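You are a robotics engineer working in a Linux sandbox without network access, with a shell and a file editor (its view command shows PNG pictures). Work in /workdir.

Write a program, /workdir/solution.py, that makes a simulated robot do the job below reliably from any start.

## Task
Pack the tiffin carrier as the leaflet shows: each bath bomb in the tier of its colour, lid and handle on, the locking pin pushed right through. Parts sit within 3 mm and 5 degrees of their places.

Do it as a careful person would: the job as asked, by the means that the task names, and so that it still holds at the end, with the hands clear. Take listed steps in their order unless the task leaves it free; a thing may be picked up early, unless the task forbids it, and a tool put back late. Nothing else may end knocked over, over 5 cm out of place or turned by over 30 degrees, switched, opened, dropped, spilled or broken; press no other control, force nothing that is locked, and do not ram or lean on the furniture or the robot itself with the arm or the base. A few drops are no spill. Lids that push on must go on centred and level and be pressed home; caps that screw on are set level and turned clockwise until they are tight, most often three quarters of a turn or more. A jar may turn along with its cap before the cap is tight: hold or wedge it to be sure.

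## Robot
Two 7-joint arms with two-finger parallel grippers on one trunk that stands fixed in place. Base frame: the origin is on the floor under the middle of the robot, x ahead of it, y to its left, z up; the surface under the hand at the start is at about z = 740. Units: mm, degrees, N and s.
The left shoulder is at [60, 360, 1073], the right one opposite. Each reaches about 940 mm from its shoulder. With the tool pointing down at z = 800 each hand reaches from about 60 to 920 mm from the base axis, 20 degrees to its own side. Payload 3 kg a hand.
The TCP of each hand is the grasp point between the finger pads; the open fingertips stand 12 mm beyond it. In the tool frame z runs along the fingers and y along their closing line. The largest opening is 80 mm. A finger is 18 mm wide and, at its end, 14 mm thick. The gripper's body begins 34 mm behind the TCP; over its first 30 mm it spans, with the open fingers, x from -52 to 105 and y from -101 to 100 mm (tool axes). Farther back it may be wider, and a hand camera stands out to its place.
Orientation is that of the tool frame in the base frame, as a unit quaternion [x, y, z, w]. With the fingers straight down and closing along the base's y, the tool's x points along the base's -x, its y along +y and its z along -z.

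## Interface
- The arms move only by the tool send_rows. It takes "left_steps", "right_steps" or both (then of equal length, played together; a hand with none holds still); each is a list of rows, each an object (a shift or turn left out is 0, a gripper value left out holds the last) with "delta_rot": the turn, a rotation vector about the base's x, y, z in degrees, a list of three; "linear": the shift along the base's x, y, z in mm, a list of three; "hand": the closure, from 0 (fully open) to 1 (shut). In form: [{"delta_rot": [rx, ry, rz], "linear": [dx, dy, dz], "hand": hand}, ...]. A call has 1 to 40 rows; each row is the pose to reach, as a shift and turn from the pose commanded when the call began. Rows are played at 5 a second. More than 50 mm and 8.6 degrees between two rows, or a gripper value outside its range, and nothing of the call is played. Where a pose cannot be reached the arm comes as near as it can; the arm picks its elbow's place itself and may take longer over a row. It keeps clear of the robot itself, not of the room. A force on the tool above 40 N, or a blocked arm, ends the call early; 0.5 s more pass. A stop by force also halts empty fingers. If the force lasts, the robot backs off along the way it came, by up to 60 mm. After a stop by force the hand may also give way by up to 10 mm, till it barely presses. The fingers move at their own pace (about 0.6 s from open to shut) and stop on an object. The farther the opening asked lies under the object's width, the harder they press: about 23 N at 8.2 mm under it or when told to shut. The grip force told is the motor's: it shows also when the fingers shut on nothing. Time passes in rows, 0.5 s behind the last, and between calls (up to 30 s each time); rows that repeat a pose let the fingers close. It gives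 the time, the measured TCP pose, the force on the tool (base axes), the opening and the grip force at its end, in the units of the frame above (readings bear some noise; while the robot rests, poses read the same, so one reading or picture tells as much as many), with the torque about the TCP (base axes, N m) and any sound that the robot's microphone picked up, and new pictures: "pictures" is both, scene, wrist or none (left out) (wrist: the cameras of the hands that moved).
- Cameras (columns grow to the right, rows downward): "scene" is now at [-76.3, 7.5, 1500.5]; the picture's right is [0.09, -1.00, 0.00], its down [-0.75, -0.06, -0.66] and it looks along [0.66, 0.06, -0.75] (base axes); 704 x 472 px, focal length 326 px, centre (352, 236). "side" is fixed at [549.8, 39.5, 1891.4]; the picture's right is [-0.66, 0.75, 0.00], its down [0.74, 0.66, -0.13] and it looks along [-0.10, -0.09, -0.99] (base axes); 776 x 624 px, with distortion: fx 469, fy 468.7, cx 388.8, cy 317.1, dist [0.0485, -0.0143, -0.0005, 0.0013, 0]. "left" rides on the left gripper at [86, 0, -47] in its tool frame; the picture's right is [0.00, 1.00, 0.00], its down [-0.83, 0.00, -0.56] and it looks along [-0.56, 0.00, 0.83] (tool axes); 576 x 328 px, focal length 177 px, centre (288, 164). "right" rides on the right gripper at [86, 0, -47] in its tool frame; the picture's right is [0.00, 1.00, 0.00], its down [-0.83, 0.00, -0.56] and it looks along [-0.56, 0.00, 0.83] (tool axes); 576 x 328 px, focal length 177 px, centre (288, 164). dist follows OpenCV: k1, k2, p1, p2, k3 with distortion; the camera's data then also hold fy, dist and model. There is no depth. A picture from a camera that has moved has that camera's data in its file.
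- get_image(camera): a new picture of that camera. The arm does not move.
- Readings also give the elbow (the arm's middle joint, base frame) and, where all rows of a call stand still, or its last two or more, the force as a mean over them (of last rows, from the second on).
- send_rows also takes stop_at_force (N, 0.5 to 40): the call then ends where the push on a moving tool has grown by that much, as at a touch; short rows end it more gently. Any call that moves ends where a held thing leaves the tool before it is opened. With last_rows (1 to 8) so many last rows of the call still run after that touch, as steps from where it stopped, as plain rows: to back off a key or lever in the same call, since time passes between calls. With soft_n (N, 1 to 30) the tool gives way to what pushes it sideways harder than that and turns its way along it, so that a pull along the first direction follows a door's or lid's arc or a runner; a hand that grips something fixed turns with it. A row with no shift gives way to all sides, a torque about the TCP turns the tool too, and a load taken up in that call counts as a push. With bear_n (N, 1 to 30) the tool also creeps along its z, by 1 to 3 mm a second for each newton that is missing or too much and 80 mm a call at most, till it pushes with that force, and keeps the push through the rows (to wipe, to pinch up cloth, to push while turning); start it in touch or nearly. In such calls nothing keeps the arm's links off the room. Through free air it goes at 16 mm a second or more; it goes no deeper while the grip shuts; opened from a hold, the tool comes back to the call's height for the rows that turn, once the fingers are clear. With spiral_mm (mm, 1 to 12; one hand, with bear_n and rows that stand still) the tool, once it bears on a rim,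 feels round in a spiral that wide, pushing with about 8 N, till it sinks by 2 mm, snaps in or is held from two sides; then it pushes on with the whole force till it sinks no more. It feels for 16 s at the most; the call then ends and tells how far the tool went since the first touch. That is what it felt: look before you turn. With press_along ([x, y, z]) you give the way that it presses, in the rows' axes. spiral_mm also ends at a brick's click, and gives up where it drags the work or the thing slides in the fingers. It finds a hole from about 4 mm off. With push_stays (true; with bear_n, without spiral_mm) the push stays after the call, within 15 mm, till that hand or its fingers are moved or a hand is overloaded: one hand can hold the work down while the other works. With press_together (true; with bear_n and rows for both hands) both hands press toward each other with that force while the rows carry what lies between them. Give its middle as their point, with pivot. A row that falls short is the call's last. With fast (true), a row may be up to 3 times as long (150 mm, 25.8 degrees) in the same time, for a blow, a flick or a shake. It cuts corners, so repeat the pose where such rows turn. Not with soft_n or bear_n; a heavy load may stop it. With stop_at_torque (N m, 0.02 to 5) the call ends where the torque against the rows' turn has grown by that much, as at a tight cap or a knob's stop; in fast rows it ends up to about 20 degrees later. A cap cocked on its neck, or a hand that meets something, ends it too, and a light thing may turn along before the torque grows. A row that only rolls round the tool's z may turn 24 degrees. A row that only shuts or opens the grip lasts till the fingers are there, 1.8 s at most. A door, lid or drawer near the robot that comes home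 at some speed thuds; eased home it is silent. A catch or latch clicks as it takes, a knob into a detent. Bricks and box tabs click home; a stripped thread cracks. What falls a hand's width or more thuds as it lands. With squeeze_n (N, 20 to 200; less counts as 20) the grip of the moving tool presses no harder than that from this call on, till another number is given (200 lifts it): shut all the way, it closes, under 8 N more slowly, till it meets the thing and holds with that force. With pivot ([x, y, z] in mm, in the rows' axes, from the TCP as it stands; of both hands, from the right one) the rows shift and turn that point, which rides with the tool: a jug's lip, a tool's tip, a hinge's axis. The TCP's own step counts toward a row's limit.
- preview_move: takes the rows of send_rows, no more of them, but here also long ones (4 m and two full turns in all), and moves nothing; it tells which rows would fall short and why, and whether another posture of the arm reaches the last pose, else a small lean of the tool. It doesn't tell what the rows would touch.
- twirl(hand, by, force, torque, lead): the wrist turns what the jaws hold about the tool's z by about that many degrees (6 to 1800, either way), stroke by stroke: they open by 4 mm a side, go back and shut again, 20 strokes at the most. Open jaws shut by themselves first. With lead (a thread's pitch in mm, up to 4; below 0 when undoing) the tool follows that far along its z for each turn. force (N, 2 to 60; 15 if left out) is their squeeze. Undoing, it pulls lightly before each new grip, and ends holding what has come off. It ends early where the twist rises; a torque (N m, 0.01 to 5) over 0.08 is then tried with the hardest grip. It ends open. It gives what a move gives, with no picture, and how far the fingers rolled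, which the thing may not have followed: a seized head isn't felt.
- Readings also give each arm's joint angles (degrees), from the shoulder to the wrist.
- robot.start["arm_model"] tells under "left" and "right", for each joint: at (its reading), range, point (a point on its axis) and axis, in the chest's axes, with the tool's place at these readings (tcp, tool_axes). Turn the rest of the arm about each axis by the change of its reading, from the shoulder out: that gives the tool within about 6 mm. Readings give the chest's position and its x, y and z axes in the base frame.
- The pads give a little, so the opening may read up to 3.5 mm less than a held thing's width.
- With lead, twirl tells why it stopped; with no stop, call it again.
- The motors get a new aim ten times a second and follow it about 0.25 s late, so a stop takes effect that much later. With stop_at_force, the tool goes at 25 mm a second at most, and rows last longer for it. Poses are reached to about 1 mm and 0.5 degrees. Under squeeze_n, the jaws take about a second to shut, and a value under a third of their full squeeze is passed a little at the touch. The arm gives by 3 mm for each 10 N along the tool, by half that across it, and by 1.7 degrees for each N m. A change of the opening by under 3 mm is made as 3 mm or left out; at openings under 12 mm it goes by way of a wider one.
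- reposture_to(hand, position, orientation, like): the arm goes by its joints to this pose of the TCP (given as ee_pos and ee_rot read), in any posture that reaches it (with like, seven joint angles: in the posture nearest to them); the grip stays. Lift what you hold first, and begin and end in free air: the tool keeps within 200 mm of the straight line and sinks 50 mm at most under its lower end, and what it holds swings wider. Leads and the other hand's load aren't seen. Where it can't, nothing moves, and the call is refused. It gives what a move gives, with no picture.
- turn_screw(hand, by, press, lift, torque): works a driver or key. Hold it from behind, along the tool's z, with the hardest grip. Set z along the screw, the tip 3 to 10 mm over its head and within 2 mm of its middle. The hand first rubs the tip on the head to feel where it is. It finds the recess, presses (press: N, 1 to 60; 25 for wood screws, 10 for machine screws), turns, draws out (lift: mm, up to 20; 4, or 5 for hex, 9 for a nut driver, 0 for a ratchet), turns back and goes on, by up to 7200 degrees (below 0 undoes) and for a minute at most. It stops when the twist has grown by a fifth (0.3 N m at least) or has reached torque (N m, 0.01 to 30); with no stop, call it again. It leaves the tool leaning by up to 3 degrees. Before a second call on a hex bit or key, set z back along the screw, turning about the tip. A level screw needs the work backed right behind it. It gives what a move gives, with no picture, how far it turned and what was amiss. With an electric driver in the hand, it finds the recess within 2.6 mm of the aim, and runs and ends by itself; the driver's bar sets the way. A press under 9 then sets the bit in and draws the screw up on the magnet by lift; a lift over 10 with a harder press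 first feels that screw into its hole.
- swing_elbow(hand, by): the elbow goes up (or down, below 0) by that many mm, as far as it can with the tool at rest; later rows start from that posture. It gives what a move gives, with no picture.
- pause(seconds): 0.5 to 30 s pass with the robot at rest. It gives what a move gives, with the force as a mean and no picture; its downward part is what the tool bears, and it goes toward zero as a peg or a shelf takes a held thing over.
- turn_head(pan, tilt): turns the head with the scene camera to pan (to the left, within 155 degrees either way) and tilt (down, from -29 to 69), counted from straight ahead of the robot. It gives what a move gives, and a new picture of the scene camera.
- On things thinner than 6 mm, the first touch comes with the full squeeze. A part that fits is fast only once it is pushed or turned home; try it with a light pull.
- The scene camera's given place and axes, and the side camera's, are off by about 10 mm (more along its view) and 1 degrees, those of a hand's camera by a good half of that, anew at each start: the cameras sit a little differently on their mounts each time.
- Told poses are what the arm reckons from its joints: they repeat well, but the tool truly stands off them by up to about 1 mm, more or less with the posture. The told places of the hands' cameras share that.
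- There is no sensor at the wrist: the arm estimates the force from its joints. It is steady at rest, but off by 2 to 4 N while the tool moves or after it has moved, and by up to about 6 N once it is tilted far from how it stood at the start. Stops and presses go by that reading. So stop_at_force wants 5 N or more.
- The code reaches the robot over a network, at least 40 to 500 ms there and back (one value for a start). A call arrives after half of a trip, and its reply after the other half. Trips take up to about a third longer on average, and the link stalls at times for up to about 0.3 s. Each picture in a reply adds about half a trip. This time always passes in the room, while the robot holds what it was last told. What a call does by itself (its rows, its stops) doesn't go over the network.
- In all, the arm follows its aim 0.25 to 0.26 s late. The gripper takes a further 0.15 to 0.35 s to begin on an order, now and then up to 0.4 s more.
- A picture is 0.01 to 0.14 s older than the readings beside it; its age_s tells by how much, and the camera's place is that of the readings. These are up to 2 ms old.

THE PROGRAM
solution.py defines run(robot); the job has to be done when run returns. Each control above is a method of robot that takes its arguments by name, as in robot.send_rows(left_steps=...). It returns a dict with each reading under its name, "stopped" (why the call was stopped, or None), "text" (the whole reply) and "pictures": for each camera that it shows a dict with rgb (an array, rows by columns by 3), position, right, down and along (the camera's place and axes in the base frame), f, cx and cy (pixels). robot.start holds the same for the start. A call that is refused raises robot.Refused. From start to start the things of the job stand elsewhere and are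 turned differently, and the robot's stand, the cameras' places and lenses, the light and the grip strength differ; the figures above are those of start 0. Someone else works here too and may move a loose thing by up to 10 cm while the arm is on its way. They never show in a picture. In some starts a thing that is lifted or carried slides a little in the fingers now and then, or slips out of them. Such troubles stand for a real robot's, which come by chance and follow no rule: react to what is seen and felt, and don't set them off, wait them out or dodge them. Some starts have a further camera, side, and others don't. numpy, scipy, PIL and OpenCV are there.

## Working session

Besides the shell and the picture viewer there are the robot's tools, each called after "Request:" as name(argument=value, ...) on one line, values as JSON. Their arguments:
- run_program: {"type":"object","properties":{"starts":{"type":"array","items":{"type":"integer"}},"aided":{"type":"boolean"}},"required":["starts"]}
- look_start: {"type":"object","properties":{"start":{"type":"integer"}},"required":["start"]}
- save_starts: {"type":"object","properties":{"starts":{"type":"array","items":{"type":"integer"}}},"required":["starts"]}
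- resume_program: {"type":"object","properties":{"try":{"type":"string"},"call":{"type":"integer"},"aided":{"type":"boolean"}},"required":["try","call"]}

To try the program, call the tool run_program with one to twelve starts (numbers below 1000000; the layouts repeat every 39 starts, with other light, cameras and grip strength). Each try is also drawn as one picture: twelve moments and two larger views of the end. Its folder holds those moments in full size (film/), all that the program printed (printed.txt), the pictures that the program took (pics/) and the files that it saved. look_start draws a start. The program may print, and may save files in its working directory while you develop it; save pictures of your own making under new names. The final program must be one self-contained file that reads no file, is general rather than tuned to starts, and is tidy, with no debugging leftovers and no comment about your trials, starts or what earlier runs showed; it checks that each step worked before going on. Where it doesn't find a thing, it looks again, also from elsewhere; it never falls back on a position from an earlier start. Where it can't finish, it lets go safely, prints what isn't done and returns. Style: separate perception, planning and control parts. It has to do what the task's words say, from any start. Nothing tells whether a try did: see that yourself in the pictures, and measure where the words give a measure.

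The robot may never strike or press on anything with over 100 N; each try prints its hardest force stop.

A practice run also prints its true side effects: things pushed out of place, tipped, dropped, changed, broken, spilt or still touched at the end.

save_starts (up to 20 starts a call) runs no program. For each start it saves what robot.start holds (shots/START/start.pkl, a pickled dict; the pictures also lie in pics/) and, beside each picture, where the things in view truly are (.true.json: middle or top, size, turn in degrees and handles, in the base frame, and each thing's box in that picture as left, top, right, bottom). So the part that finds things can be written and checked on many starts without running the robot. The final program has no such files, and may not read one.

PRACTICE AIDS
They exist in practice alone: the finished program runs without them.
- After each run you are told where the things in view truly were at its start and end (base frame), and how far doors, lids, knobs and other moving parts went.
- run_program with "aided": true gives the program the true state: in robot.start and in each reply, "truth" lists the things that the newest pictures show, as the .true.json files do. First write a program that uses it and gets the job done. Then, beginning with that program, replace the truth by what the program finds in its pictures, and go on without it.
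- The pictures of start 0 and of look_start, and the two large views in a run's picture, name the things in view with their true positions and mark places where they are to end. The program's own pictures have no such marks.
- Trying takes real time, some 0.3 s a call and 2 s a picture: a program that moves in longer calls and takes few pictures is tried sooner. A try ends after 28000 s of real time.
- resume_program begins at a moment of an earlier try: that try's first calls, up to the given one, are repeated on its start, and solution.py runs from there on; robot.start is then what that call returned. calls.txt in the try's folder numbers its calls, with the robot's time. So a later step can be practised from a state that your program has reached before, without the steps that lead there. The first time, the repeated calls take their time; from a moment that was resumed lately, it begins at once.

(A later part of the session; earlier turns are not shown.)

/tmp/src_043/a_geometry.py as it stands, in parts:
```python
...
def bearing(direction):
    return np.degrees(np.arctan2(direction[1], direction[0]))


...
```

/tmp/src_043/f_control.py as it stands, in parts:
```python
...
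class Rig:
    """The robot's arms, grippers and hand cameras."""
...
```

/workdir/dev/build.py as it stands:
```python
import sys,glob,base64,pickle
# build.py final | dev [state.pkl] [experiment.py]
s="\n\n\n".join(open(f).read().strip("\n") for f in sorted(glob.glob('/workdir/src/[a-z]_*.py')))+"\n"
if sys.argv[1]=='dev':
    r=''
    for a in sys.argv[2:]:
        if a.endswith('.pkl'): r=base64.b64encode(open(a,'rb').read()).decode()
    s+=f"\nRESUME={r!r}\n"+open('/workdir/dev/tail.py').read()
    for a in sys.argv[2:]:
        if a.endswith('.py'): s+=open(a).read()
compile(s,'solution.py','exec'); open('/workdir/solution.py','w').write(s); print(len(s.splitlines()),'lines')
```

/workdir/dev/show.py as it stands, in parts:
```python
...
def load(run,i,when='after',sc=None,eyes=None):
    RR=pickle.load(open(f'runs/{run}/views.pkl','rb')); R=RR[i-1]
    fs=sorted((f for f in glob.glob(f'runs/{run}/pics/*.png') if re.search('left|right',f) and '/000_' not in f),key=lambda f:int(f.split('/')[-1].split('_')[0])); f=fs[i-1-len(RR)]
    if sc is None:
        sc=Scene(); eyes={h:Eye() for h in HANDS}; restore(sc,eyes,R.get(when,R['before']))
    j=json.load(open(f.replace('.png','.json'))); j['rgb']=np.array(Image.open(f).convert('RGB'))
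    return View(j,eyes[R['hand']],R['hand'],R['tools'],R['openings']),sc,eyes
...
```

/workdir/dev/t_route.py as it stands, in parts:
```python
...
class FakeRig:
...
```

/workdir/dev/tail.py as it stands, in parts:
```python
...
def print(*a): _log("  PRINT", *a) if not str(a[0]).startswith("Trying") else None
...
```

```bash
cd /workdir && cat src/b_models.py src/f_control.py; cat dev/tail.py; cat dev/lg.sh
```

```text
# ======================================================================================
# Models of the parts and of the hands
# ======================================================================================

TABLE, NEAR_EDGE = 740.0, 250.0  # its height, and the x from which on there surely is table
COLOURS = ("green", "yellow", "pink", "blue")  # the leaflet's order, from the bottom up
HANDS = ("left", "right")
DOWN = spin(Y, 180)  # the tool, pointing straight down
FINGER_REACH = 12.0  # of the fingertips beyond the TCP
CAMERA = shift(86, 0, -47) @ spin(Y, -34)  # on the tool; it looks along its z

# Heights above each part's own underside.
TIER_FLOOR, TIER_RIM, TIER_FOOT, LUG_BOTTOM = 7.0, 38.0, 4.0, 22.5
FRAME_RIM, HANDLE_SEAT, UPRIGHT_HOLE, UPRIGHT_TOP = 9.8, 164.5, 176.2, 187.7
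GRIP_AXIS, BOMB_TOP, REST_BOARD = 67.3, 22.0, 8.0
# The handle's half length, and the pin, whose origin is where its head meets its shaft.
SOCKET_FACE, SHAFT = 53.0, 119.3

ROUND, TWOFOLD = [spin(Z, yaw) for yaw in range(0, 360, 20)], [spin(Z, 0), spin(Z, 180)]

Grasp = namedtuple("Grasp", "tool width opening release cost spread", defaults=(0,))
Grasp.__doc__ = """The tool's pose on a part, the part's width there, the opening before, the widening after, a handicap,
and, inside a tier, the opening to which the fingers spread for the last stretch of their way."""
LAST_STRETCH = 10.0
BOMB_GRIP = 13.0  # how far down a bath bomb the fingers reach


class Thing:
    """A rigid thing. Its pose is told in its parent: the base frame (None), a hand (its name) or another thing."""

    def __init__(self, name, solids, stances=(np.eye(4),), perches=(), twins=(np.eye(4),), grasps=(), topples=()):
        self.name, self.solids, self.grasps = name, solids, grasps
        self.stances, self.perches = stances, perches  # its poses over a point of the table: on it, and on the rest
        self.topples = topples  # leaning poses from which it falls on its foot
        self.twins = twins  # turns that leave it looking the same
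        self.pose = self.parent = None
        self.gripped = np.eye(4)  # its pose in the hand when it was taken, or after it last slid

    def __repr__(self):
        return self.name

    @property
    def lineage(self):
        """The thing itself, what it rests on or hangs in, and so on outward."""
        return [self] + (self.parent.lineage if isinstance(self.parent, Thing) else [self.parent])

    @property
    def known(self):
        return all(thing.pose is not None for thing in self.lineage[:-1])

    @property
    def holder(self):
        return self.lineage[-1]

    @property
    def level(self):
        """Whether it lies flat on the table or on the floor of a tier, either way up."""
        bottom = carry(self.pose, self.corners)[:, 2].min()
        return abs(self.pose[2, 2]) > 0.9999 and abs(bottom - (TIER_FLOOR if self.parent else TABLE)) < 0.1

    @property
    def overturned(self):
        """Whether it has to be toppled: it lies upside down, or was taken up so."""
        return bool(self.topples) and self.pose[2, 2] * (1 if self.parent in HANDS else -1) > 0.4

    @property
    def standing(self):
        return self.level and not self.overturned

    def parent_pose(self, tools):
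        if isinstance(self.parent, Thing):
            return self.parent.placed(tools)
        return np.eye(4) if self.parent is None else tools[self.parent]

    def placed(self, tools):
        """Its pose in the base frame, with the hands at the given poses."""
        return self.parent_pose(tools) @ self.pose

    @cached_property
    def corners(self):
        return np.vstack([solid.corners for solid in self.solids])

    @cached_property
    def middle(self):
        return (self.corners.min(0) + self.corners.max(0)) / 2

    @cached_property
    def cloud(self):
        return np.vstack([solid.surface for solid in self.solids])


def mirrored(material, corners, axes="x"):
    """The solid and its mirror images across the named axes."""
    signs = [(1, -1) if axis in axes else (1,) for axis in "xyz"]
    return [Solid(material, corners * sign) for sign in itertools.product(*signs)]


def disc(bottom, top, radius, top_radius=None):
    return rod(Z * bottom, Z * top, radius, top_radius)


def from_above(point, yaw=0, tilt=0):
    """The tool at a point, turned about the vertical, and tilted about its closing line toward its camera."""
    return pose(point) @ spin(Z, yaw) @ spin(Y, -tilt) @ DOWN


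def turned_over(height):
    return shift(z=height) @ spin(X, 180)


def make_bomb(colour):
    grasps = [Grasp(from_above(Z * (BOMB_TOP - BOMB_GRIP), yaw, tilt) @ shift(z=-FINGER_REACH), 47.5, 62, 3.1, abs(tilt))
              for yaw in range(0, 360, 20) for tilt in (0, -20, 20, -50, 50)]
    # One that stands on its edge in a tier is taken by its faces, and stood aslant on the table.
    grasps += [Grasp(twin @ shift(z=BOMB_TOP / 2) @ spin(X, 90) @ from_above(Z * 21, yaw), BOMB_TOP, 36, 10, 0)
               for twin in ROUND for yaw in (0, 180)]
    topples = [shift(z=21) @ spin(Z, yaw) @ spin(Y, 57) for yaw in range(0, 360, 90)]
    solids = [Solid(colour, disc(0, 20.5, 24.6, 23.3))]
    return Thing(f"{colour} bath bomb", solids, twins=ROUND, grasps=grasps, topples=topples)


def grasps_in_tier(bomb):
    """Inside a tier the fingers have room only across its middle, square to the way that the bath bomb lies off it."""
    middle = Z * (TIER_FLOOR + BOMB_TOP + 2.5 - LAST_STRETCH + FINGER_REACH)
    return [Grasp(inv(bomb.pose) @ from_above(middle, bearing(bomb.pose[:, 3]) + yaw), 47.5, 44, 3.1, 0, 51.4) for yaw in (0, 180)]


def make_tier(colour):
    cup = Solid(colour, disc(TIER_FOOT, TIER_RIM, 44), hollow=disc(TIER_FLOOR, 60, 40.8))
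    lug = np.vstack([box((42.6, 54), (7.8, 11.1), (LUG_BOTTOM + 4, 34)), box((42.6, 54), (10.7, 11.1), (LUG_BOTTOM,))])
    # The wall is pinched between the lugs, with the fingertips just above the bath bomb.
    # A tier that lies on its side is taken slantwise.
    wall = (0, 42.2, TIER_FLOOR + BOMB_TOP + 2.3 + FINGER_REACH)
    grasps = [Grasp(spin(Z, side + aside) @ from_above(wall, yaw, tilt), 3.5 + abs(tilt) / 50, 16, 9, abs(aside) + abs(2 * tilt))
              for side, yaw in itertools.product((0, 180), repeat=2) for aside in (0, -25, 25, -50, 50) for tilt in (0, -45, 45)]
    # One that lies upside down is taken by a pair of lugs, and stood aslant on the other pair.
    for tilt, side, twin in itertools.product((0, 15, 30, 50), (1, -1), TWOFOLD):
        sin, cos = np.sin(np.radians(tilt)), np.cos(np.radians(tilt))
        point = (44.5 + FINGER_REACH * sin + 9 * cos, 0, 2.5 + FINGER_REACH * cos + 9 * sin)
        grasps.append(Grasp(turned_over(TIER_RIM) @ twin @ from_above(point, 90 + 90 * side, side * tilt), 22, 34, 10, 0))
    leans = [spin(Y, angle) for angle in (65, -65, 85, -85)]
    topples = [shift(z=-carry(lean, np.vstack([lug, lug * (-1, 1, 1)]))[:, 2].min()) @ lean for lean in leans]
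    solids = [cup, Solid(colour, disc(0, TIER_FOOT, 39.5)), *mirrored("brass", lug, "xy")]
    return Thing(f"{colour} tier", solids, twins=TWOFOLD, grasps=grasps, topples=topples)


def make_frame():
    base = Solid("brass", disc(0, FRAME_RIM, 44), hollow=disc(4, 20, 40.8))
    upright = np.vstack([box((45.8, 49.2), (-6.6, 6.6), (0, 182)), box((46, 49), (-3.8, 3.8), (UPRIGHT_TOP,))])
    return Thing("frame", [base, *mirrored("brass", upright)], twins=TWOFOLD)


def make_lid():
    dome = Solid("white", np.vstack([disc(TIER_FOOT, 6.7, 44), disc(6.7, 14, 30, 12)]))
    solids = [dome, Solid("white", disc(0, TIER_FOOT, 39.5)), Solid("brass", disc(14, 28, 10))]
    grasps = [Grasp(from_above(Z * (27.5 + abs(tilt) / 10), yaw, tilt), 19, 36, 10, abs(tilt) / 4)
              for yaw in range(0, 360, 20) for tilt in (0, -20, 20)]
    return Thing("lid", solids, twins=ROUND, grasps=grasps)


def make_handle():
    solids = [Solid("grip", rod((-27.5, 0, GRIP_AXIS), (27.5, 0, GRIP_AXIS), 7.7))]
    solids += mirrored("brass", box((42, SOCKET_FACE), (-10.4, 10.4), (0, 27.1)))
    bend = [(32 + 15.5 * np.cos(a), 0, GRIP_AXIS - 15.5 * (1 - np.sin(a))) for a in np.radians([0, 30, 60, 90])]
    bow = [(47.5, 0, 27.1), *bend, (26.5, 0, GRIP_AXIS)]
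    for start, end in zip(bow, bow[1:]):
        solids += mirrored("brass", rod(start, end, 2.8))
    grasps = [Grasp(from_above(Z * (GRIP_AXIS - 3), yaw, tilt), 14.5, 36, 12, abs(tilt) / 20)
              for yaw in (0, 180) for tilt in (0, -15, 15, -30, 30)]
    # A handle that lies on its side is taken slantwise by a socket, so that the same grip can set it upright.
    grasps += [Grasp(from_above((end * 47.5, side * 7, 19), 90 * facing, -side * facing * tilt), 10.5, 24, 8, 4)
               for end, side, facing in itertools.product((1, -1), repeat=3) for tilt in (30, 40, 50, 60, 70, 90)]
    stances = [np.eye(4), shift(z=10.4) @ spin(X, 92.5)]
    return Thing("handle", solids, stances, [shift(z=REST_BOARD)], TWOFOLD, grasps)


def make_pin():
    solids = [Solid("red", rod(X * -19.5, X * 0, 6.9)), Solid("steel", rod(X * 0, X * (SHAFT - 5), 2.3)),
              Solid("steel", rod(X * (SHAFT - 5), X * SHAFT, 2.3, 0.8))]
    # The hand leans back, clear of the handle and best so far that it sees the tip, with its fingers behind the head's face.
    grasps = []
    for lift, tilt, extra in itertools.product((0, 3, 9.8), (20, 30, 40, 45, 50, 55, 60), (0, 3)):
        back = extra + 1 + FINGER_REACH * np.sin(np.radians(tilt)) + 9 * np.cos(np.radians(tilt))
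        if back < 21:
            handicap = lift / 4 + max((tilt - 40) / 10, (40 - tilt) / 3) + extra
            grasps.append(Grasp(from_above((-back, 0, lift), 180, -tilt), 13.5, 26, 10, handicap))
    # Where its head is boxed in, it is first shifted by its shaft.
    grasps += [Grasp(from_above((x, 0, 7.3 + x * 0.04), yaw), 4.3, 16, 9, 3 + x / 25) for x in (20, 45, 70) for yaw in (0, 180)]
    rolls = [spin(X, roll) for roll in (0, -15, 15, -30, 30, -45, 45)]
    return Thing("locking pin", solids, [shift(z=6.6) @ spin(Y, 2.2)], [shift(z=22.1)], rolls, grasps)


def make_rest():
    blocks = [box((x - 4, x + 4), (-33, -13), (REST_BOARD, 24)) for x in (-30, 45)]
    board = box((-65, 65), (-37.5, 37.5), (0, REST_BOARD))
    return Thing("handle rest", [Solid("wood", corners) for corners in (board, *blocks)])


def make_leaflet():
    sheet = np.vstack([box((-210, 210), (0, 4), (0,)), box((-210, 210), (152, 156), (266,))])
    return Thing("leaflet", [Solid("paper", sheet)])


@lru_cache(None)
def fingers(opening):
    tip = box((-9, 9), (0, 13.2), (-7, FINGER_REACH))
    root = np.vstack([box((-9, 9), (0, 14), (-7,)), box((-10.5, 10.5), (0, 26.5), (-36, -20))])
    return [solid for corners in (tip, root) for solid in mirrored("hand", corners + Y * opening / 2, "y")]


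PALM = [Solid("hand", corners) for corners in (
    np.vstack([box((-18, 18), (-103, 103), (-34,)), box((-31, 31), (-103, 103), (-100, -92))]),  # body
    box((-52, -20), (-16, 16), (-85, -45)),  # connector
    np.vstack([box((74, 93), (-14, 14), (-48,)), box((74, 108), (-14, 14), (-83, -66))]),  # camera
    np.vstack([box((25,), (-10, 10), (-108, -85)), box((85,), (-10, 10), (-85, -62))]),  # its stalk
    np.vstack([disc(-160, -100, 45), box((-30, 30), (-97, 60), (-150, -112))]),  # flange
    disc(-295, -160, 46))]  # wrist


def hand_solids(opening):
    return fingers(round(opening)) + PALM


# ======================================================================================
# Control
# ======================================================================================

class Trouble(Exception):
    """A step didn't go as planned."""


class Rig:
    """The robot's arms, grippers and hand cameras."""

    def __init__(self, robot):
        self.robot, self.reading, self.arm_model = robot, robot.start, robot.start["arm_model"]
        self.aims = self.tools  # the commanded poses, from which rows are counted
        self.eyes = {hand: Eye() for hand in HANDS}

    @property
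    def tools(self):
        return {hand: pose(self.reading[f"{hand}_ee_pos"], Rotation.from_quat(self.reading[f"{hand}_ee_rot"]).as_matrix())
                for hand in HANDS}

    @property
    def openings(self):
        return {hand: self.reading[f"{hand}_grip_width"] for hand in HANDS}

    def joints(self, hand):
        return np.array(self.reading[f"{hand}_joint angles"])

    def miss(self, hand, target):
        """How far the tool is from a pose, in mm and in degrees."""
        return norm(difference(target, self.tools[hand]).reshape(2, 3), axis=1)

    def holds(self, hand, width):
        """Whether the fingers press on something of about that width."""
        return self.reading[f"{hand}_grasp_force"] > 3 and abs(self.openings[hand] - width) < np.clip(0.4 * width, 2.5, 8)

    def send(self, hand, rows, **options):
        try:
            self.reading = self.robot.send_rows(**{f"{hand}_steps": rows}, **options)
        except self.robot.Refused as refusal:
            raise Trouble(f"a move was refused: {refusal}") from refusal
        if self.reading["stopped"]:
            self.aims[hand] = self.tools[hand]

    def view(self, hand):
        picture = self.robot.get_image(camera=hand)["pictures"][hand]
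        return View(picture, self.eyes[hand], hand, self.tools, self.openings)

    def follow(self, hand, poses, **options):
        """Plays the poses. Gives False if the move was stopped or fell short."""
        steps = [difference(target, self.aims[hand]) for target in leg(self.aims[hand], poses[0]) + poses[1:] + poses[-1:]]
        self.send(hand, [{"linear": step[:3].tolist(), "delta_rot": step[3:].tolist()} for step in steps], **options)
        arrived = not self.reading["stopped"] and (self.miss(hand, poses[-1]) <= (8, 3)).all()
        self.aims[hand] = poses[-1] if arrived else self.tools[hand]
        return arrived

    def slide(self, hand, target, guard=None):
        """Goes straight to a pose; with a guard slowly, and no farther than to a touch of that force."""
        options = {} if guard is None else {"stop_at_force": guard}
        step = 20 if guard is None else max(5, self.miss(hand, target)[0] / 19)
        return self.follow(hand, leg(self.aims[hand], target, step), **options)

    def trim(self, hand, target, tolerance=(0.8, 0.5)):
        """In free air, takes out what is left between the tool and a pose close by."""
        for _ in range(3):
            if (self.miss(hand, target) <= tolerance).all():
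                break
            self.aims[hand] = self.tools[hand]
            self.slide(hand, target)

    def grip(self, hand, opening):
        """Drives the fingers to an opening, or against what is between them. Gives the opening reached."""
        self.send(hand, [{"hand": 1 - opening / 80}] * 7)
        return self.openings[hand]

    def release(self, hand, widening):
        """Opens the fingers by so much. If they stall, they are shut and opened anew."""
        width = self.openings[hand]
        for extra in (0, 0, 0.5, 1, 4):
            if self.grip(hand, width + widening + extra) > width + 0.65 * widening:
                return
            self.grip(hand, 0)
        raise Trouble(f"the {hand} hand doesn't open")

    def rearrange(self, control, hand, **arguments):
        """Changes the arm's posture by one of the robot's own controls, if it can."""
        with suppress(self.robot.Refused):
            self.reading = control(hand=hand, **arguments)
            self.aims[hand] = self.tools[hand]

    def raise_elbow(self, hand, height):
        self.rearrange(self.robot.swing_elbow, hand, by=float(height))

    def reposture(self, hand, joints):
        """Brings the arm into the posture nearest to these joint angles, and the tool back to where it is."""
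        tool = self.tools[hand]
        self.rearrange(self.robot.reposture_to, hand, position=tool[:3, 3].tolist(), like=joints.tolist(),
                       orientation=Rotation.from_matrix(tool[:3, :3]).as_quat().tolist())


# ---------------- development instrumentation ----------------
import time as _time, traceback as _tb, pickle as _pk, base64 as _b64, functools as _ft
np.set_printoptions(suppress=True, linewidth=200, precision=1)
_LOG = open("log.txt", "w"); _N = {"calls": 0, "pics": 0}; _P = []; _VIEWS = []
def _log(*a): _print(f"[{_N['calls']}]", *a, file=_LOG, flush=True)
class _Count:
    def __init__(s, r): s._r = r; s.start = r.start; s.Refused = r.Refused
    def __getattr__(s, n):
        f = getattr(s._r, n)
        def g(**k):
            _N["calls"] += 1; out = f(**k)
            if n == "get_image": _N["pics"] += 1
            if out.get("stopped"): _log("  STOPPED", n, out["stopped"][:90])
            if out.get("truth"): _N["truth"] = out["truth"]
            m = [l for l in out.get("text", "").splitlines() if "sound" in l.lower() or "heard" in l.lower()]
            if m: _log("  SOUND", m)
            return out
        return g
def _wrap(cls, name, before=None, after=None):
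    f = getattr(cls, name)
    @_ft.wraps(f)
    def g(self, *a, **k):
        if before: before(self, *a, **k)
        t = _time.process_time(); r = f(self, *a, **k)
        if after: after(self, r, _time.process_time() - t, *a, **k)
        return r
    setattr(cls, name, g)
def _rel(t):
    p = _P[0]
    if t.parent in HANDS: return f"{t}@{t.parent} slip {difference(t.pose @ p.grasp.tool, np.eye(4))}"
    return f"{t}@{t.parent} {t.pose[:3,3]} yaw {bearing(t.pose[:,0]):.1f} tilt {angle_between(t.pose[:3,2],Z):.1f}"
def _state(p):
    return dict(things={t.name: (str(t.parent), t.pose) for t in p.scene.things}, eyes={h: (e.correction, e.table_hues) for h, e in p.rig.eyes.items()},
                fallen=[t.name for t in p.fallen], astray={t.name: a for t, a in p.astray.items()}, grasp=p.grasp and tuple(p.grasp), model=p.rig.arm_model, calls=_N["calls"], chest=(p.rig.reading["chest position"], p.rig.reading["chest axes"]))
def _save(p): _pk.dump(_state(p), open(f"state{_N['calls']}.pkl", "wb"))
def _restore(p, st):
    by = {t.name: t for t in p.scene.things}; by.update({"None": None, "left": "left", "right": "right"})
    for n, (par, po) in st["things"].items(): by[n].parent, by[n].pose, by[n].gripped = by[par], po, po
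    for h, (c, hu) in st["eyes"].items(): p.rig.eyes[h].correction, p.rig.eyes[h].table_hues = c, hu
    p.fallen = {by[n] for n in st.get("fallen", ["pink tier"])}
    p.astray = {by[n]: a for n, a in st.get("astray", {}).items()}
    p.grasp = st["grasp"] and Grasp(*st["grasp"]); _N["calls"] = st["calls"]
def _truths():
    t = _N.get("truth") or []
    if isinstance(t, dict): t = t.get("things", list(t.values()))
    return {x["name"].replace("tiffin ", ""): x for x in t}
def _err(t):
    x = _truths().get(t.name)
    if not x or not t.known: return ""
    P = _P[0].placed(t); c = carry(P, (t.corners.min(0) + t.corners.max(0)) / 2)
    return f" ERR {c - x['centre']}" + ("" if t.twins is ROUND else f" {wrap(bearing(P[:, 0]) - x['yaw'], 180):.1f}") + (f" T{x['tilt']}" if x["tilt"] else "")
_LAST = {}
def _view_after(s, v, t, hand):
    v.index = _N["pics"]; _VIEWS.append(dict(index=v.index, hand=hand, tools=dict(v.tools), openings=v.openings, calls=_N["calls"], before=_state(_P[0]), truth=_truths()))
    by = {x.name: x for x in _P[0].scene.things}
    for n, x in _truths().items():
        th = by.get(n); now = np.array([*x["centre"], x["yaw"], x["tilt"]])
        if th is None or th.holder is not None or th.parent is not None: _LAST.pop(n, None); continue
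        if n in _LAST and (norm(now[:3] - _LAST[n][:3]) > 4 or abs(wrap(now[3] - _LAST[n][3])) > 4):
            _log("  TRUEMOVE", n, _LAST[n], "->", now, "tool", v.tools[hand][:3, 3]); _N.setdefault("moves", []).append(f"{_N['calls']}:{n}:{norm(now[:3] - _LAST[n][:3]):.0f}")
        _LAST[n] = now
def _measure_after(s, r, t, views, x):
    _log("    pic", [v.index for v in views], f"{_rel(x)} sup %.2f/%d" % s.scene.support(views, x) + _err(x))
    for v in views: _VIEWS[v.index - 1]["after"] = _state(s)
def _slide_after(s, r, t, hand, target, guard=None):
    if guard: _log("    slide", r, "miss", difference(target, s.tools[hand]), "F", np.array(s.reading[hand + "_contact_force"]))
def _note(s, r, t, views, x, *a, **k): _VIEWS[(views[-1] if isinstance(views, list) else views).index - 1]["after"] = _state(_P[0])
_wrap(Rig, "view", after=_view_after)
_wrap(Rig, "slide", after=_slide_after)
_wrap(Rig, "grip", after=lambda s, r, t, h, o: _log("    grip", h, round(o, 1), "->", r, s.reading[h + "_grasp_force"]))
_wrap(Rig, "reposture", after=lambda s, r, t, h, j: _log("    reposture", h, s.joints(h)))
_wrap(Packer, "measure", after=_measure_after)
_wrap(Packer, "go", after=lambda s, r, t, h, tool: _log("  go" if r else "  NOROUTE", h, tool[:3, 3].round(), f"{t:.1f}s", s.rig.miss(h, tool), s.rig.joints(h).round().astype(int), "dq", np.abs(s.rig.joints(h) - s.planner.posture(h, tool)).max().round()))
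_wrap(Packer, "advance", before=lambda s, st: (_save(s), _pk.dump(_VIEWS, open("views.pkl", "wb")), _log("ADVANCE", st.part, st.part.parent, list(s.astray))), after=lambda s, r, t, st: _log(f"  cpu {t:.0f}s", *([seated(st), _err(st.part)] if st.part.parent is st.target else [])))
_wrap(Packer, "align", before=lambda s, st, stop, *a: _log("  align", stop[:3, 3]), after=lambda s, r, t, st, stop, *a: _log("    left", difference(s.planner.goal(st, stop), s.placed(st.part))))
_wrap(Packer, "compare", after=lambda s, r, t, st, drag=None: st.target and (np.ndim(drag) or st.part is s.scene.pin) and _log("    at", (inv(s.placed(st.target)) @ s.placed(st.part))[:3, 3], _err(st.target), *([_rel(st.part), _err(st.part)] if st.part is s.scene.pin else [])))
_wrap(Packer, "lose", before=lambda s, t, *a: _log("  LOSE", t, _truths().get(t.name)))
_wrap(Scene, "find_in_hand", after=lambda s, r, t, v, p: _log("    FIND_IN_HAND", p, r))
_wrap(Scene, "find", after=lambda s, r, t, v, x, *a, **k: _N.get("surveyed") and _log("    FIND", [w.index for w in v], x, r, _err(x)))
_wrap(Scene, "find_fallen", after=lambda s, r, t, v, x, *a, **k: _log("    FALLEN", [w.index for w in v], _rel(x), round(r, 2), _err(x), f"{t:.0f}s"))
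_wrap(Scene, "find_in_tier", after=lambda s, r, t, v, x, tier: (_note(s, r, t, v, x), _log("    in_tier", v.index, tier, r, x.pose[:2, 3], _err(x))))
_wrap(Scene, "track", after=lambda s, r, t, v, x, *a: isinstance(x.parent, Thing) and (_note(s, r, t, v, x), _log("    track", [w.index for w in v], _rel(x), "sup %.2f/%d" % s.support(v, x), _err(x))))
_wrap(Packer, "survey", after=lambda s, r, t: (_N.update(surveyed=1), _log(f"survey {t:.0f}s", *[difference(e.correction, np.eye(4)) for e in s.rig.eyes.values()], *["\n   " + _rel(x) for x in s.scene.known()])))
_init = Trouble.__init__
def _ti(s, *a): _init(s, *a); _log("  TROUBLE", *a); _N.setdefault("troubles", []).append(f"{_N['calls']}:{a[0].replace('the ','').replace('bath ','')[:44]}")
Trouble.__init__ = _ti
import builtins; _print = builtins.print
def print(*a): _log("  PRINT", *a) if not str(a[0]).startswith("Trying") else None
def run(robot):
    st = _pk.loads(_b64.b64decode(RESUME)) if RESUME else None
    r = _Count(robot)
    if st: r.start = dict(robot.start, arm_model=st["model"])
    if st and "left_ee_pos" not in r.start: r.start.update(robot.pause(seconds=0.5))
    p = Packer(r); _P.append(p)
    if st: _restore(p, st); p.survey = lambda: None; _N["surveyed"] = 1
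    try:
        try: (experiment if "experiment" in globals() else Packer.work)(p)
        except Trouble: pass
        p.finish()
    except Exception: _log(_tb.format_exc()); _print("EXC", _tb.format_exc().splitlines()[-1][:150])
    _pk.dump(_VIEWS, open("views.pkl", "wb")); _save(p)
    _print("calls", _N["calls"], "pics", _N["pics"], "undone", [s.part for s in p.steps if not seated(s)][:3], "troubles", _N.get("troubles", [])[:8], "moves", _N.get("moves", [])[:5])
_wrap(Planner, "route", after=lambda s, r, t, h, e: r and _log("    route", h, s.rig.tools[h][:3, 3].round(), *[l[-1][:3, 3].round() for l in r], [len(l) for l in r], f"{t:.0f}s"))
_wrap(Rig, "raise_elbow", after=lambda s, r, t, h, by: _log("    elbow", h, round(by), np.array(_P[0].planner.twist(h)), s.joints(h).round().astype(int)))
_wrap(Packer, "measure_load", after=lambda s, r, t, views: _measure_after(s, r, t, views, s.scene.held()))
#!/bin/bash
# lg.sh run from to : compact log
awk -v a=$2 -v b=$3 '{n=$1; gsub(/[][]/,"",n); if (n+0>=a && n+0<=b) print}' runs/$1/log.txt | sed -E 's/  +/ /g; s/bath //g; s/\[ /[/g; s/ \]/]/g; s/ [0-9.]+s / /; s/@None//g; s/ tilt 0.0//g; s/-0\. /0 /g; s/0\. /0 /g' | grep -v "${4:-slide True}" | cut -c1-${5:-190}
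```

```bash
cd /workdir && F='slide True\|cpu\|elbow\|left \[\|reposture\|route\| go \|align\| at \|SOUND\|track'; dev/lg.sh 061_start178 100 275 "$F" 170
```

```text
[102] pic [27] green bomb [297.4 107.2 740.] yaw -10.2 sup 0.88/67 ERR [0.4 -0.8 -0.8]
[104] pic [27, 28] green bomb [297.2 107.1 740.] yaw -10.1 sup 0.84/143 ERR [0.2 -0.9 -0.8]
[106] grip left 0 -> 47.6 39.5
[108] pic [29] green bomb@left slip [0.2 0.4 -0.1 0.2 1.3 -0.] sup 0.80/65 ERR [0.7 -0.5 -0.1]
[114] pic [30] green tier [564.6 397.7 740.] yaw -2.8 sup 0.84/125 ERR [0.6 -0.3 0.] 0.2
[117] grip left 50.4 -> 50.8 0.1
[119] grip left 40 -> 39.7 0.1
[121] in_tier 32 green tier True [0.5 0.] ERR [0.8 -0.4 -0.7]
[121] ADVANCE green tier None []
[122] grip left 16 -> 15.7 0.1
[124] pic [33] green tier [564.6 397.2 740.] yaw -2.9 sup 0.90/137 ERR [0.6 -0.8 0.] 0.1
[124] in_tier 33 green tier True [0.5 0.] ERR [1.1 -0.8 -0.8]
[126] pic [33, 34] green tier [564.4 397.3 740.] yaw -2.8 sup 0.92/276 ERR [0.4 -0.7 0.] 0.2
[128] grip left 0 -> 2.9 39.9
[130] pic [35] green tier@left slip [-0.7 0 0.2 0.8 -0.2 -0.4] sup 0.88/147 ERR [0.2 -1.1 -0.2] -0.3 T1
[132] STOPPED send_rows stopped in row 7 (left hand): the held thing left the tool; the commanded pose is now the 
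[132] LOSE green tier {'name': 'green tier', 'centre': [535.0, 345.0, 759.0], 'size': [108.0, 88.0, 38.0], 'yaw': -46.0, 'tilt': 0, 'foot_top_z': [740.0, 778.0]}
[132] TROUBLE the green tier has left the fingers
[132] ADVANCE green tier None [green tier]
[136] FIND [36, 37] green tier 0.9040404040404041 ERR [0.7 -0.8 0.] -0.4
[136] ADVANCE green tier None []
[137] grip left 16 -> 15.9 0.0
[140] pic [38] green tier [535.6 344.6 740.] yaw -46.3 sup 0.94/137 ERR [0.6 -0.4 0.] -0.3
[140] in_tier 38 green tier True [-0.5 15.5] ERR [0.4 -0.3 -0.8]
[140] TROUBLE an earlier step has come undone
[140] ADVANCE green bomb green tier []
[141] grip left 44 -> 44.1 0.0
[143] pic [39] green tier [535.4 344.5 740.] yaw -46.4 sup 0.85/156 ERR [0.4 -0.5 0.] -0.4
[143] in_tier 39 green tier True [-0.5 15.5] ERR [0.2 -0.5 -0.8]
[145] pic [39, 40] green tier [535.5 344.4 740.] yaw -46.4 sup 0.86/306 ERR [0.5 -0.6 0.] -0.4
[147] grip left 51.4 -> 51.0 0.1
[149] grip left 0 -> 45.2 40.0
[151] pic [41] green bomb@left slip [0 -0.4 0.1 0.3 -0.7 0.1] sup 0.83/24 ERR [0.2 -0.8 -0.3]
[157] pic [42] green bomb@left slip [0.2 0.2 -0.1 0.6 -0.3 -0.1] sup 0.87/57 ERR [0.3 0.3 -0.5] T58
[159] pic [43] green bomb@left slip [0.2 0.3 -0.4 0.5 -0.3 -0.1] sup 0.87/57 ERR [-0.3 -0.6 -0.1] T58
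[160] grip left 48.3 -> 48.1 0.1
[162] FIND [44] green bomb 0.8983050847457628 ERR [0 0.1 -0.8]
[162] LOSE green bomb {'name': 'green bomb', 'centre': [455.0, -7.0, 751.0], 'size': [49.0, 49.0, 22.0], 'yaw': -68.0, 'tilt': 0, 'foot_top_z': [740.0, 762.0]}
[162] TROUBLE the green bomb isn't where it was
[162] ADVANCE green bomb None [green bomb]
[171] FIND [45, 46] green bomb 0.9411764705882353 ERR [-0.2 -0.6 -0.8]
[171] ADVANCE green bomb None []
[172] grip left 62 -> 62.1 0.1
[179] pic [47] green bomb [454.8 -7.4 740.] yaw 16.7 sup 0.90/66 ERR [-0.2 -0.4 -0.8]
[181] pic [47, 48] green bomb [454.8 -7.1 740.] yaw 16.3 sup 0.93/142 ERR [-0.2 -0.1 -0.8]
[183] grip left 0 -> 47.3 40.1
[185] pic [49] green bomb@left slip [-0.1 0.3 -0.1 -0.8 1.5 -0.1] sup 0.77/65 ERR [0.6 -0.1 -0.3]
[190] pic [50] green bomb@left slip [-0.2 0.2 0.2 0.2 2.9 0.] sup 0.84/64 ERR [0.1 -1. -1.] T59
[192] pic [51] green bomb@left slip [-0.3 0.1 0 0.7 1.3 0.1] sup 0.65/61 ERR [-0.7 -0.3 -0.7] T59
[193] grip left 50.4 -> 50.2 0.1
[195] FIND [52] green bomb 0.9122807017543859 ERR [-0.1 0.8 -0.8]
[195] LOSE green bomb {'name': 'green bomb', 'centre': [459.0, -1.0, 751.0], 'size': [49.0, 49.0, 22.0], 'yaw': 142.0, 'tilt': 0, 'foot_top_z': [740.0, 762.0]}
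[195] TROUBLE the green bomb isn't where it was
[195] ADVANCE green bomb None [green bomb]
[207] FIND [53, 54] green bomb 0.9411764705882353 ERR [0.3 -1. -0.8]
[207] ADVANCE green bomb None []
[208] grip right 62 -> 62.1 0.0
[210] pic [55] green bomb [459.5 -1.4 740.] yaw -0.6 sup 0.88/62 ERR [0.5 -0.4 -0.7]
[212] pic [55, 56] green bomb [459.7 -1.5 740.] yaw -0.8 sup 0.88/131 ERR [0.7 -0.5 -0.7]
[214] grip right 0 -> 47.3 39.7
[216] pic [57] green bomb@right slip [0.4 -0.4 0.2 0 -1.6 0.] sup 0.83/53 ERR [0.4 -0.5 -0.5]
[216] ADVANCE green bomb right []
[220] grip right 0 -> 0.0 30.9
[221] INJECT 221:bomb h79 T0
[221] LOSE green bomb {'name': 'green bomb', 'centre': [462.0, -1.0, 751.0], 'size': [49.0, 49.0, 22.0], 'yaw': 126.0, 'tilt': 0, 'foot_top_z': [740.0, 762.0]}
[221] TROUBLE the green bomb has left the fingers
[221] ADVANCE green bomb None [green bomb]
[225] FIND [59, 60] green bomb 0.9397590361445783 ERR [-0.5 -0.8 -0.8]
[225] ADVANCE green bomb None []
[226] grip right 62 -> 62.1 0.1
[231] pic [61] green bomb [462.5 -1.3 740.] yaw 18.3 sup 0.80/61 ERR [0.5 -0.3 -0.8]
[233] pic [61, 62] green bomb [462. -1.4 740.] yaw 18.5 sup 0.88/130 ERR [0 -0.4 -0.8]
[235] grip right 0 -> 47.8 40.4
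[237] pic [63] green bomb@right slip [0.3 -0.2 -1. -0.2 -1.5 0.] sup 0.87/55 ERR [0.5 -0.3 -0.1]
[237] ADVANCE green bomb right []
[241] grip right 0 -> 0.0 30.8
[242] INJECT 242:bomb h51 T0
[242] LOSE green bomb {'name': 'green bomb', 'centre': [455.0, -23.0, 751.0], 'size': [49.0, 49.0, 22.0], 'yaw': 94.0, 'tilt': 0, 'foot_top_z': [740.0, 762.0]}
[242] TROUBLE the green bomb has left the fingers
[242] ADVANCE green bomb None [green bomb]
[248] FIND [65, 66] green bomb 0.9397590361445783 ERR [0.3 -0.3 -0.8]
[248] ADVANCE green bomb None []
[249] grip right 62 -> 62.3 0.1
[251] pic [67] green bomb [456.6 -22.6 740.] yaw 2.8 sup 0.83/61 ERR [1.6 0.4 -0.8]
[253] pic [67, 68] green bomb [456.3 -22.7 740.] yaw 2.1 sup 0.82/130 ERR [1.3 0.3 -0.8]
[255] grip right 0 -> 47.6 39.6
[257] pic [69] green bomb@right slip [0.5 0.1 -0.1 0.2 -1.6 -0.1] sup 0.82/56 ERR [1.3 -0.4 -0.3]
[257] ADVANCE green bomb right []
[262] pic [70] green bomb@right slip [0.6 0 0.2 -0.1 -2.2 0.] sup 0.79/57 ERR [0.2 -1.1 -1.6] T59
[264] pic [71] green bomb@right slip [0.8 0.4 0.3 0.1 -2.1 -0.] sup 0.78/58 ERR [-0.1 -0.3 -1.] T59
[265] grip right 50.7 -> 50.8 0.1
[267] FIND [72] green bomb 0.9193548387096774 ERR [-0.6 -0.8 -0.8]
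[267] LOSE green bomb {'name': 'green bomb', 'centre': [454.0, 3.0, 751.0], 'size': [49.0, 49.0, 22.0], 'yaw': -36.0, 'tilt': 0, 'foot_top_z': [740.0, 762.0]}
[267] TROUBLE the green bomb isn't where it was
[267] ADVANCE green bomb None [green bomb]
```

```bash
cd /workdir && python dev/build.py dev && cat > dev/t_w2.py <<'E'
exec(open('/workdir/dev/t_route.py').read().split("if 't_route'")[0]); FakeRig.miss=Rig.miss
import pickle, sys, time
st=pickle.load(open(sys.argv[1],'rb'))
for n,(p,po) in st['things'].items(): print(n,p,None if po is None else po[:3,3].round(), None if po is None else round(bearing(po[:,0])))
E
python dev/t_w2.py runs/061_start178/state171.pkl; sed -n 1,30p dev/t_route.py
```

```text
2108 lines
green tier None [536. 344. 740.] -46
yellow tier None [319. 269. 740.] 97
pink tier None [600. 222. 740.] 20
blue tier None [391. 416. 740.] 74
green bath bomb None [455.  -8. 740.] 17
yellow bath bomb None [ 412. -111.  740.] 97
pink bath bomb None [ 275. -105.  740.] 73
blue bath bomb None [365.   2. 740.] 80
lid None [ 550. -190.  740.] 33
frame None [419. 105. 740.] 6
handle None [578.  36. 748.] 127
locking pin None [575. -33. 762.] 127
handle rest None [561.  23. 740.] 127
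leaflet None [693. 116. 740.] -90
exec(open('/workdir/dev/show.py').read().split("if __name__")[0])
class FakeRig:
    def __init__(s,st,tools,openings):
        s.tools,s.openings,s.arm_model=tools,openings,st['model']; s.reading={'chest position':st['chest'][0],'chest axes':st['chest'][1]}
    def joints(s,h): return s.pl.posture(h,s.tools[h])
def fake(st,tools,openings):
    sc=Scene(); eyes={h:Eye() for h in HANDS}; restore(sc,eyes,st); rig=FakeRig(st,tools,openings); rig.pl=Planner(rig,sc); return sc,rig,rig.pl
if 't_route' in sys.argv[0]:
    st=pickle.load(open('runs/018_start0/state149.pkl','rb'))
    v=pickle.load(open('runs/018_start0/views.pkl','rb'))[35]; w=pickle.load(open('runs/020_start0/views.pkl','rb'))
    sc,rig,pl=fake(st,v['tools'],dict(left=62.4,right=80))
    for end in (w[0]['tools']['left'],):
        legs=pl.route('left',end)
        for l in legs: print(len(l),l[0][:3,3],l[-1][:3,3])
        r=pl.room('left')
        for l in legs: print([round(r.gap(hand_solids(62),[p]),1) for p in l])
    print(r.gap(hand_solids(62),[v['tools']['left']]))
```

```bash
cd /workdir && F='slide True\|cpu\|elbow\|left \[\|reposture\|route\| go \|align\| at \|SOUND\|track'; dev/lg.sh 061_start171 560 700 "$F" 170 | head -60;  dev/lg.sh 061_start179 470 540 "$F" 170 | head -50
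```

```text
[563] pic [162] frame [405.1 -54.4 740.] yaw 91.4 sup 0.58/194 ERR [0.1 -0.4 -0.1] 0.4
[563] pic [162] handle@right slip [1.1 0.1 -0.6 0.4 0.4 -0.4] sup 0.79/110 ERR [-0.3 -0.1 -0.2] 0.3
[565] pic [163] frame [405.3 -54.8 740.] yaw 91.0 sup 0.57/197 ERR [0.3 -0.8 -0.1] -0.0
[565] pic [163] handle@right slip [1.4 0.1 -0.5 0.5 0.4 -0.2] sup 0.82/110 ERR [-0.4 -0.6 -0.7] 0.5
[567] pic [164] frame [405.2 -54.7 740.] yaw 90.6 sup 0.62/198 ERR [0.2 -0.7 -0.1] -0.4
[567] pic [164] handle@right slip [1.3 0.2 -0.5 0.3 0.3 -0.3] sup 0.79/106 ERR [-0.5 -0.6 -0.2] 0.1
[569] pic [165] frame [405.5 -54.4 740.] yaw 90.2 sup 0.59/197 ERR [0.5 -0.4 -0.1] -0.8
[569] pic [165] handle@right slip [1.2 0.1 -0.4 0 0.4 -0.2] sup 0.82/104 ERR [0.4 -0.4 -0.1] 0.6 T1
[571] pic [166] frame [404.3 -54.7 740.] yaw 92.1 sup 0.61/199 ERR [-0.7 -0.7 -0.1] 1.1
[571] pic [166] handle@right slip [1.1 0.6 -0.7 -0.4 0.4 -0.1] sup 0.83/102 ERR [-0.1 0.1 -0.7] -0.0
[573] pic [167] frame [405.1 -54.6 740.] yaw 91.1 sup 0.61/202 ERR [0.1 -0.6 -0.1] 0.1
[573] pic [167] handle@right slip [1. 0.2 -0.5 -0.7 0.6 -0.1] sup 0.82/101 ERR [0.1 -0.7 -0.3] 0.1
[575] pic [168] frame [404.5 -54.7 740.] yaw 92.0 sup 0.60/198 ERR [-0.5 -0.7 -0.1] 1.0
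[575] pic [168] handle@right slip [1.3 0 -0.8 -1. 0.4 0.1] sup 0.83/103 ERR [0.2 -0.6 -0.] 0.4 T1
[577] pic [169] handle@right slip [1.6 0.2 -0.9 -1.4 0.6 -0.2] sup 0.83/102 ERR [0 -1.2 0.2] 0.6 T1
[579] pic [170] handle@right slip [1.4 -0.2 -0.9 -1.7 0.7 0.2] sup 0.82/97 ERR [0.2 -0.9 0.1] 0.3 T1
[580] grip right 27.2 -> 27.2 0.1
[582] ADVANCE locking pin None []
[583] grip right 26 -> 27.2 0.0
[590] pic [172] locking pin [581.2 -138.9 761.8] yaw 85.4 tilt 0.5 sup 0.91/112 ERR [0.2 0.9 -0.8] 0.4
[592] pic [172, 173] locking pin [581. -138.9 761.8] yaw 85.0 tilt 0.5 sup 0.94/243 ERR [0.3 0.8 -0.8] 0.0
[594] grip right 0 -> 14.0 22.6
[596] pic [174] locking pin@right slip [0.9 0.8 -0.3 1. 0.1 -0.6] sup 0.84/139 ERR [0.7 0.4 0.5] -0.0 T1
[596] ADVANCE locking pin right []
[599] grip right 0 -> 0.0 18.2
[600] INJECT 600:pin h51 T6
[600] LOSE locking pin {'name': 'locking pin', 'centre': [455.0, -72.0, 745.0], 'size': [139.0, 14.0, 14.0], 'yaw': -134.0, 'tilt': 6, 'foot_top_z': [735.0, 756.0]}
[600] TROUBLE the locking pin has left the fingers
[600] ADVANCE locking pin None [locking pin]
[609] FIND [176, 177] locking pin 0.9052631578947369 ERR [-0.7 -0.1 -0.3] 1.1 T6
[609] ADVANCE locking pin None []
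[609] LOSE locking pin {'name': 'locking pin', 'centre': [455.0, -72.0, 745.0], 'size': [139.0, 14.0, 14.0], 'yaw': -134.0, 'tilt': 6, 'foot_top_z': [735.0, 756.0]}
[609] TROUBLE the locking pin can't be taken as it seems to lie
[609] ADVANCE locking pin None [locking pin]
[616] FIND [178, 179] locking pin 0.9122807017543859 ERR [-0.4 -0.2 -0.3] 1.1 T6
[616] ADVANCE locking pin None []
[616] LOSE locking pin {'name': 'locking pin', 'centre': [455.0, -72.0, 745.0], 'size': [139.0, 14.0, 14.0], 'yaw': -134.0, 'tilt': 6, 'foot_top_z': [735.0, 756.0]}
[616] TROUBLE the locking pin can't be taken as it seems to lie
[616] ADVANCE locking pin None [locking pin]
[623] FIND [180, 181] locking pin 0.8596491228070176 ERR [-0.5 -0.3 -0.3] 1.3 T6
[623] ADVANCE locking pin None []
[623] LOSE locking pin {'name': 'locking pin', 'centre': [455.0, -72.0, 745.0], 'size': [139.0, 14.0, 14.0], 'yaw': -134.0, 'tilt': 6, 'foot_top_z': [735.0, 756.0]}
[623] TROUBLE the locking pin can't be taken as it seems to lie
[623] ADVANCE locking pin None [locking pin]
[629] FIND [182, 183] locking pin 0.864406779661017 ERR [-0.6 -0.6 -0.3] 1.2 T6
[629] ADVANCE locking pin None []
[629] LOSE locking pin {'name': 'locking pin', 'centre': [455.0, -72.0, 745.0], 'size': [139.0, 14.0, 14.0], 'yaw': -134.0, 'tilt': 6, 'foot_top_z': [735.0, 756.0]}
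[629] TROUBLE the locking pin can't be taken as it seems to lie
[629] ADVANCE locking pin None [locking pin]
[636] FIND [184, 185] locking pin 0.8103448275862069 ERR [-0.4 -0.1 -0.3] 1.3 T6
[636] ADVANCE locking pin None []
[636] LOSE locking pin {'name': 'locking pin', 'centre': [455.0, -72.0, 745.0], 'size': [139.0, 14.0, 14.0], 'yaw': -134.0, 'tilt': 6, 'foot_top_z': [735.0, 756.0]}
[636] TROUBLE the locking pin can't be taken as it seems to lie
[636] ADVANCE locking pin None [locking pin]
[642] FIND [186, 187] locking pin 0.8245614035087719 ERR [-0.4 -0.3 -0.3] 1.1 T6
[642] ADVANCE locking pin None []
[642] LOSE locking pin {'name': 'locking pin', 'centre': [455.0, -72.0, 745.0], 'size': [139.0, 14.0, 14.0], 'yaw': -134.0, 'tilt': 6, 'foot_top_z': [735.0, 756.0]}
[642] TROUBLE the locking pin can't be taken as it seems to lie
[642] ADVANCE locking pin None [locking pin]
[647] FIND [188, 189] locking pin 0.8771929824561403 ERR [-0.5 -0.4 -0.3] 1.3 T6
[473] pic [134] locking pin [563.1 18.5 746.6] yaw 90.2 tilt 2.2 sup 0.86/96 ERR [0.9 0.3 -0.3] 0.2 T13
[475] pic [134, 135] locking pin [563.5 18.5 746.6] yaw 90.3 tilt 2.2 sup 0.85/211 ERR [1.2 0.4 -0.3] 0.3 T13
[477] grip right 0 -> 14.1 20.0
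[479] pic [136] locking pin@right slip [-0.2 0.2 0 0.1 0 -0.1] sup 0.87/116 ERR [0.8 0.3 -0.4] 0.4 T13
[479] ADVANCE locking pin right []
[479] NOROUTE right [425. 167. 923.] [251.6 171.9] [21 37 9 114 86 36 41] dq 120.0
[483] grip right 0 -> 0.0 15.6
[484] INJECT 484:pin h100 T45
[484] LOSE locking pin {'name': 'locking pin', 'centre': [541.0, -159.0, 745.0], 'size': [139.0, 14.0, 14.0], 'yaw': -62.0, 'tilt': 45, 'foot_top_z': [732.0, 759.0]}
[484] TROUBLE the locking pin has left the fingers
[484] ADVANCE locking pin None [locking pin]
[488] FIND [138, 139] locking pin 0.9491525423728814 ERR [1.2 0.5 -0.3] -1.1 T45
[488] ADVANCE locking pin None []
[489] grip right 26 -> 25.9 0.0
[493] pic [140] locking pin [565. -202.7 746.6] yaw 116.6 tilt 2.2 sup 0.60/106 ERR [1.6 0.8 -0.3] -1.4 T45
[495] pic [140, 141] locking pin [565.1 -202.9 746.6] yaw 116.5 tilt 2.2 sup 0.60/229 ERR [1.9 0.7 -0.3] -1.5 T45
[497] grip right 0 -> 14.1 20.1
[499] pic [142] locking pin@right slip [0 0.1 0.3 0.8 0 -0.6] sup 0.88/129 ERR [0.7 0.4 0.2] -0.5 T45
[499] ADVANCE locking pin right []
[503] grip right 0 -> 0.0 15.6
[504] INJECT 504:pin h256 T109
[504] LOSE locking pin {'name': 'locking pin', 'centre': [585.0, -104.0, 751.0], 'size': [139.0, 14.0, 14.0], 'yaw': 119.0, 'tilt': 109, 'foot_top_z': [738.0, 763.0]}
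[504] TROUBLE the locking pin has left the fingers
[504] ADVANCE locking pin None [locking pin]
[510] FIND [144, 145] locking pin 0.9152542372881356 ERR [2.3 2.2 -6.3] 2.6 T109
[510] ADVANCE locking pin None []
[510] LOSE locking pin {'name': 'locking pin', 'centre': [585.0, -104.0, 751.0], 'size': [139.0, 14.0, 14.0], 'yaw': 119.0, 'tilt': 109, 'foot_top_z': [738.0, 763.0]}
[510] TROUBLE the locking pin can't be taken as it seems to lie
[510] ADVANCE locking pin None [locking pin]
[514] FIND [146, 147] locking pin 0.9180327868852459 ERR [1.8 1. -6.3] 1.6 T109
[514] ADVANCE locking pin None []
[514] LOSE locking pin {'name': 'locking pin', 'centre': [585.0, -104.0, 751.0], 'size': [139.0, 14.0, 14.0], 'yaw': 119.0, 'tilt': 109, 'foot_top_z': [738.0, 763.0]}
[514] TROUBLE the locking pin can't be taken as it seems to lie
[514] ADVANCE locking pin None [locking pin]
[518] FIND [148, 149] locking pin 0.9047619047619048 ERR [1.6 1.2 -6.3] 1.5 T109
[518] ADVANCE locking pin None []
[518] LOSE locking pin {'name': 'locking pin', 'centre': [585.0, -104.0, 751.0], 'size': [139.0, 14.0, 14.0], 'yaw': 119.0, 'tilt': 109, 'foot_top_z': [738.0, 763.0]}
[518] TROUBLE the locking pin can't be taken as it seems to lie
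[518] ADVANCE locking pin None [locking pin]
[522] FIND [150, 151] locking pin 0.9180327868852459 ERR [1.8 1.1 -6.3] 1.6 T109
[522] ADVANCE locking pin None []
[522] LOSE locking pin {'name': 'locking pin', 'centre': [585.0, -104.0, 751.0], 'size': [139.0, 14.0, 14.0], 'yaw': 119.0, 'tilt': 109, 'foot_top_z': [738.0, 763.0]}
[522] TROUBLE the locking pin can't be taken as it seems to lie
[522] ADVANCE locking pin None [locking pin]
[526] FIND [152, 153] locking pin 0.9032258064516129 ERR [1.4 0.9 -6.3] 1.4 T109
[526] ADVANCE locking pin None []
[526] LOSE locking pin {'name': 'locking pin', 'centre': [585.0, -104.0, 751.0], 'size': [139.0, 14.0, 14.0], 'yaw': 119.0, 'tilt': 109, 'foot_top_z': [738.0, 763.0]}
[526] TROUBLE the locking pin can't be taken as it seems to lie
[526] ADVANCE locking pin None [locking pin]
[530] FIND [154, 155] locking pin 0.9166666666666666 ERR [2.1 0.7 -6.3] 1.5 T109
```

```bash
cd /workdir && python dev/show.py 061_start171 176 177 sc=1.4 cols=2 && cp dev/m0.png dev/a.png && python dev/show.py 061_start179 144 145 sc=1.4 cols=2 && cp dev/m0.png dev/b.png; python dev/t_w2.py runs/061_start171/state616.pkl | tail -5;  python dev/t_w2.py runs/061_start179/state514.pkl | tail -5
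```

```text
frame None [405. -55. 740.] 91
handle frame [  0.   0. 164.] 0
locking pin None [ 421. -109.  747.] 47
handle rest None [608. -88. 740.] 85
leaflet None [732.  10. 740.] -90
frame None [405. -38. 740.] 83
handle frame [  0.   0. 164.] 0
locking pin None [561. -60. 747.] -59
handle rest None [ 622. -159.  740.] -57
leaflet None [711. -95. 740.] -91
```

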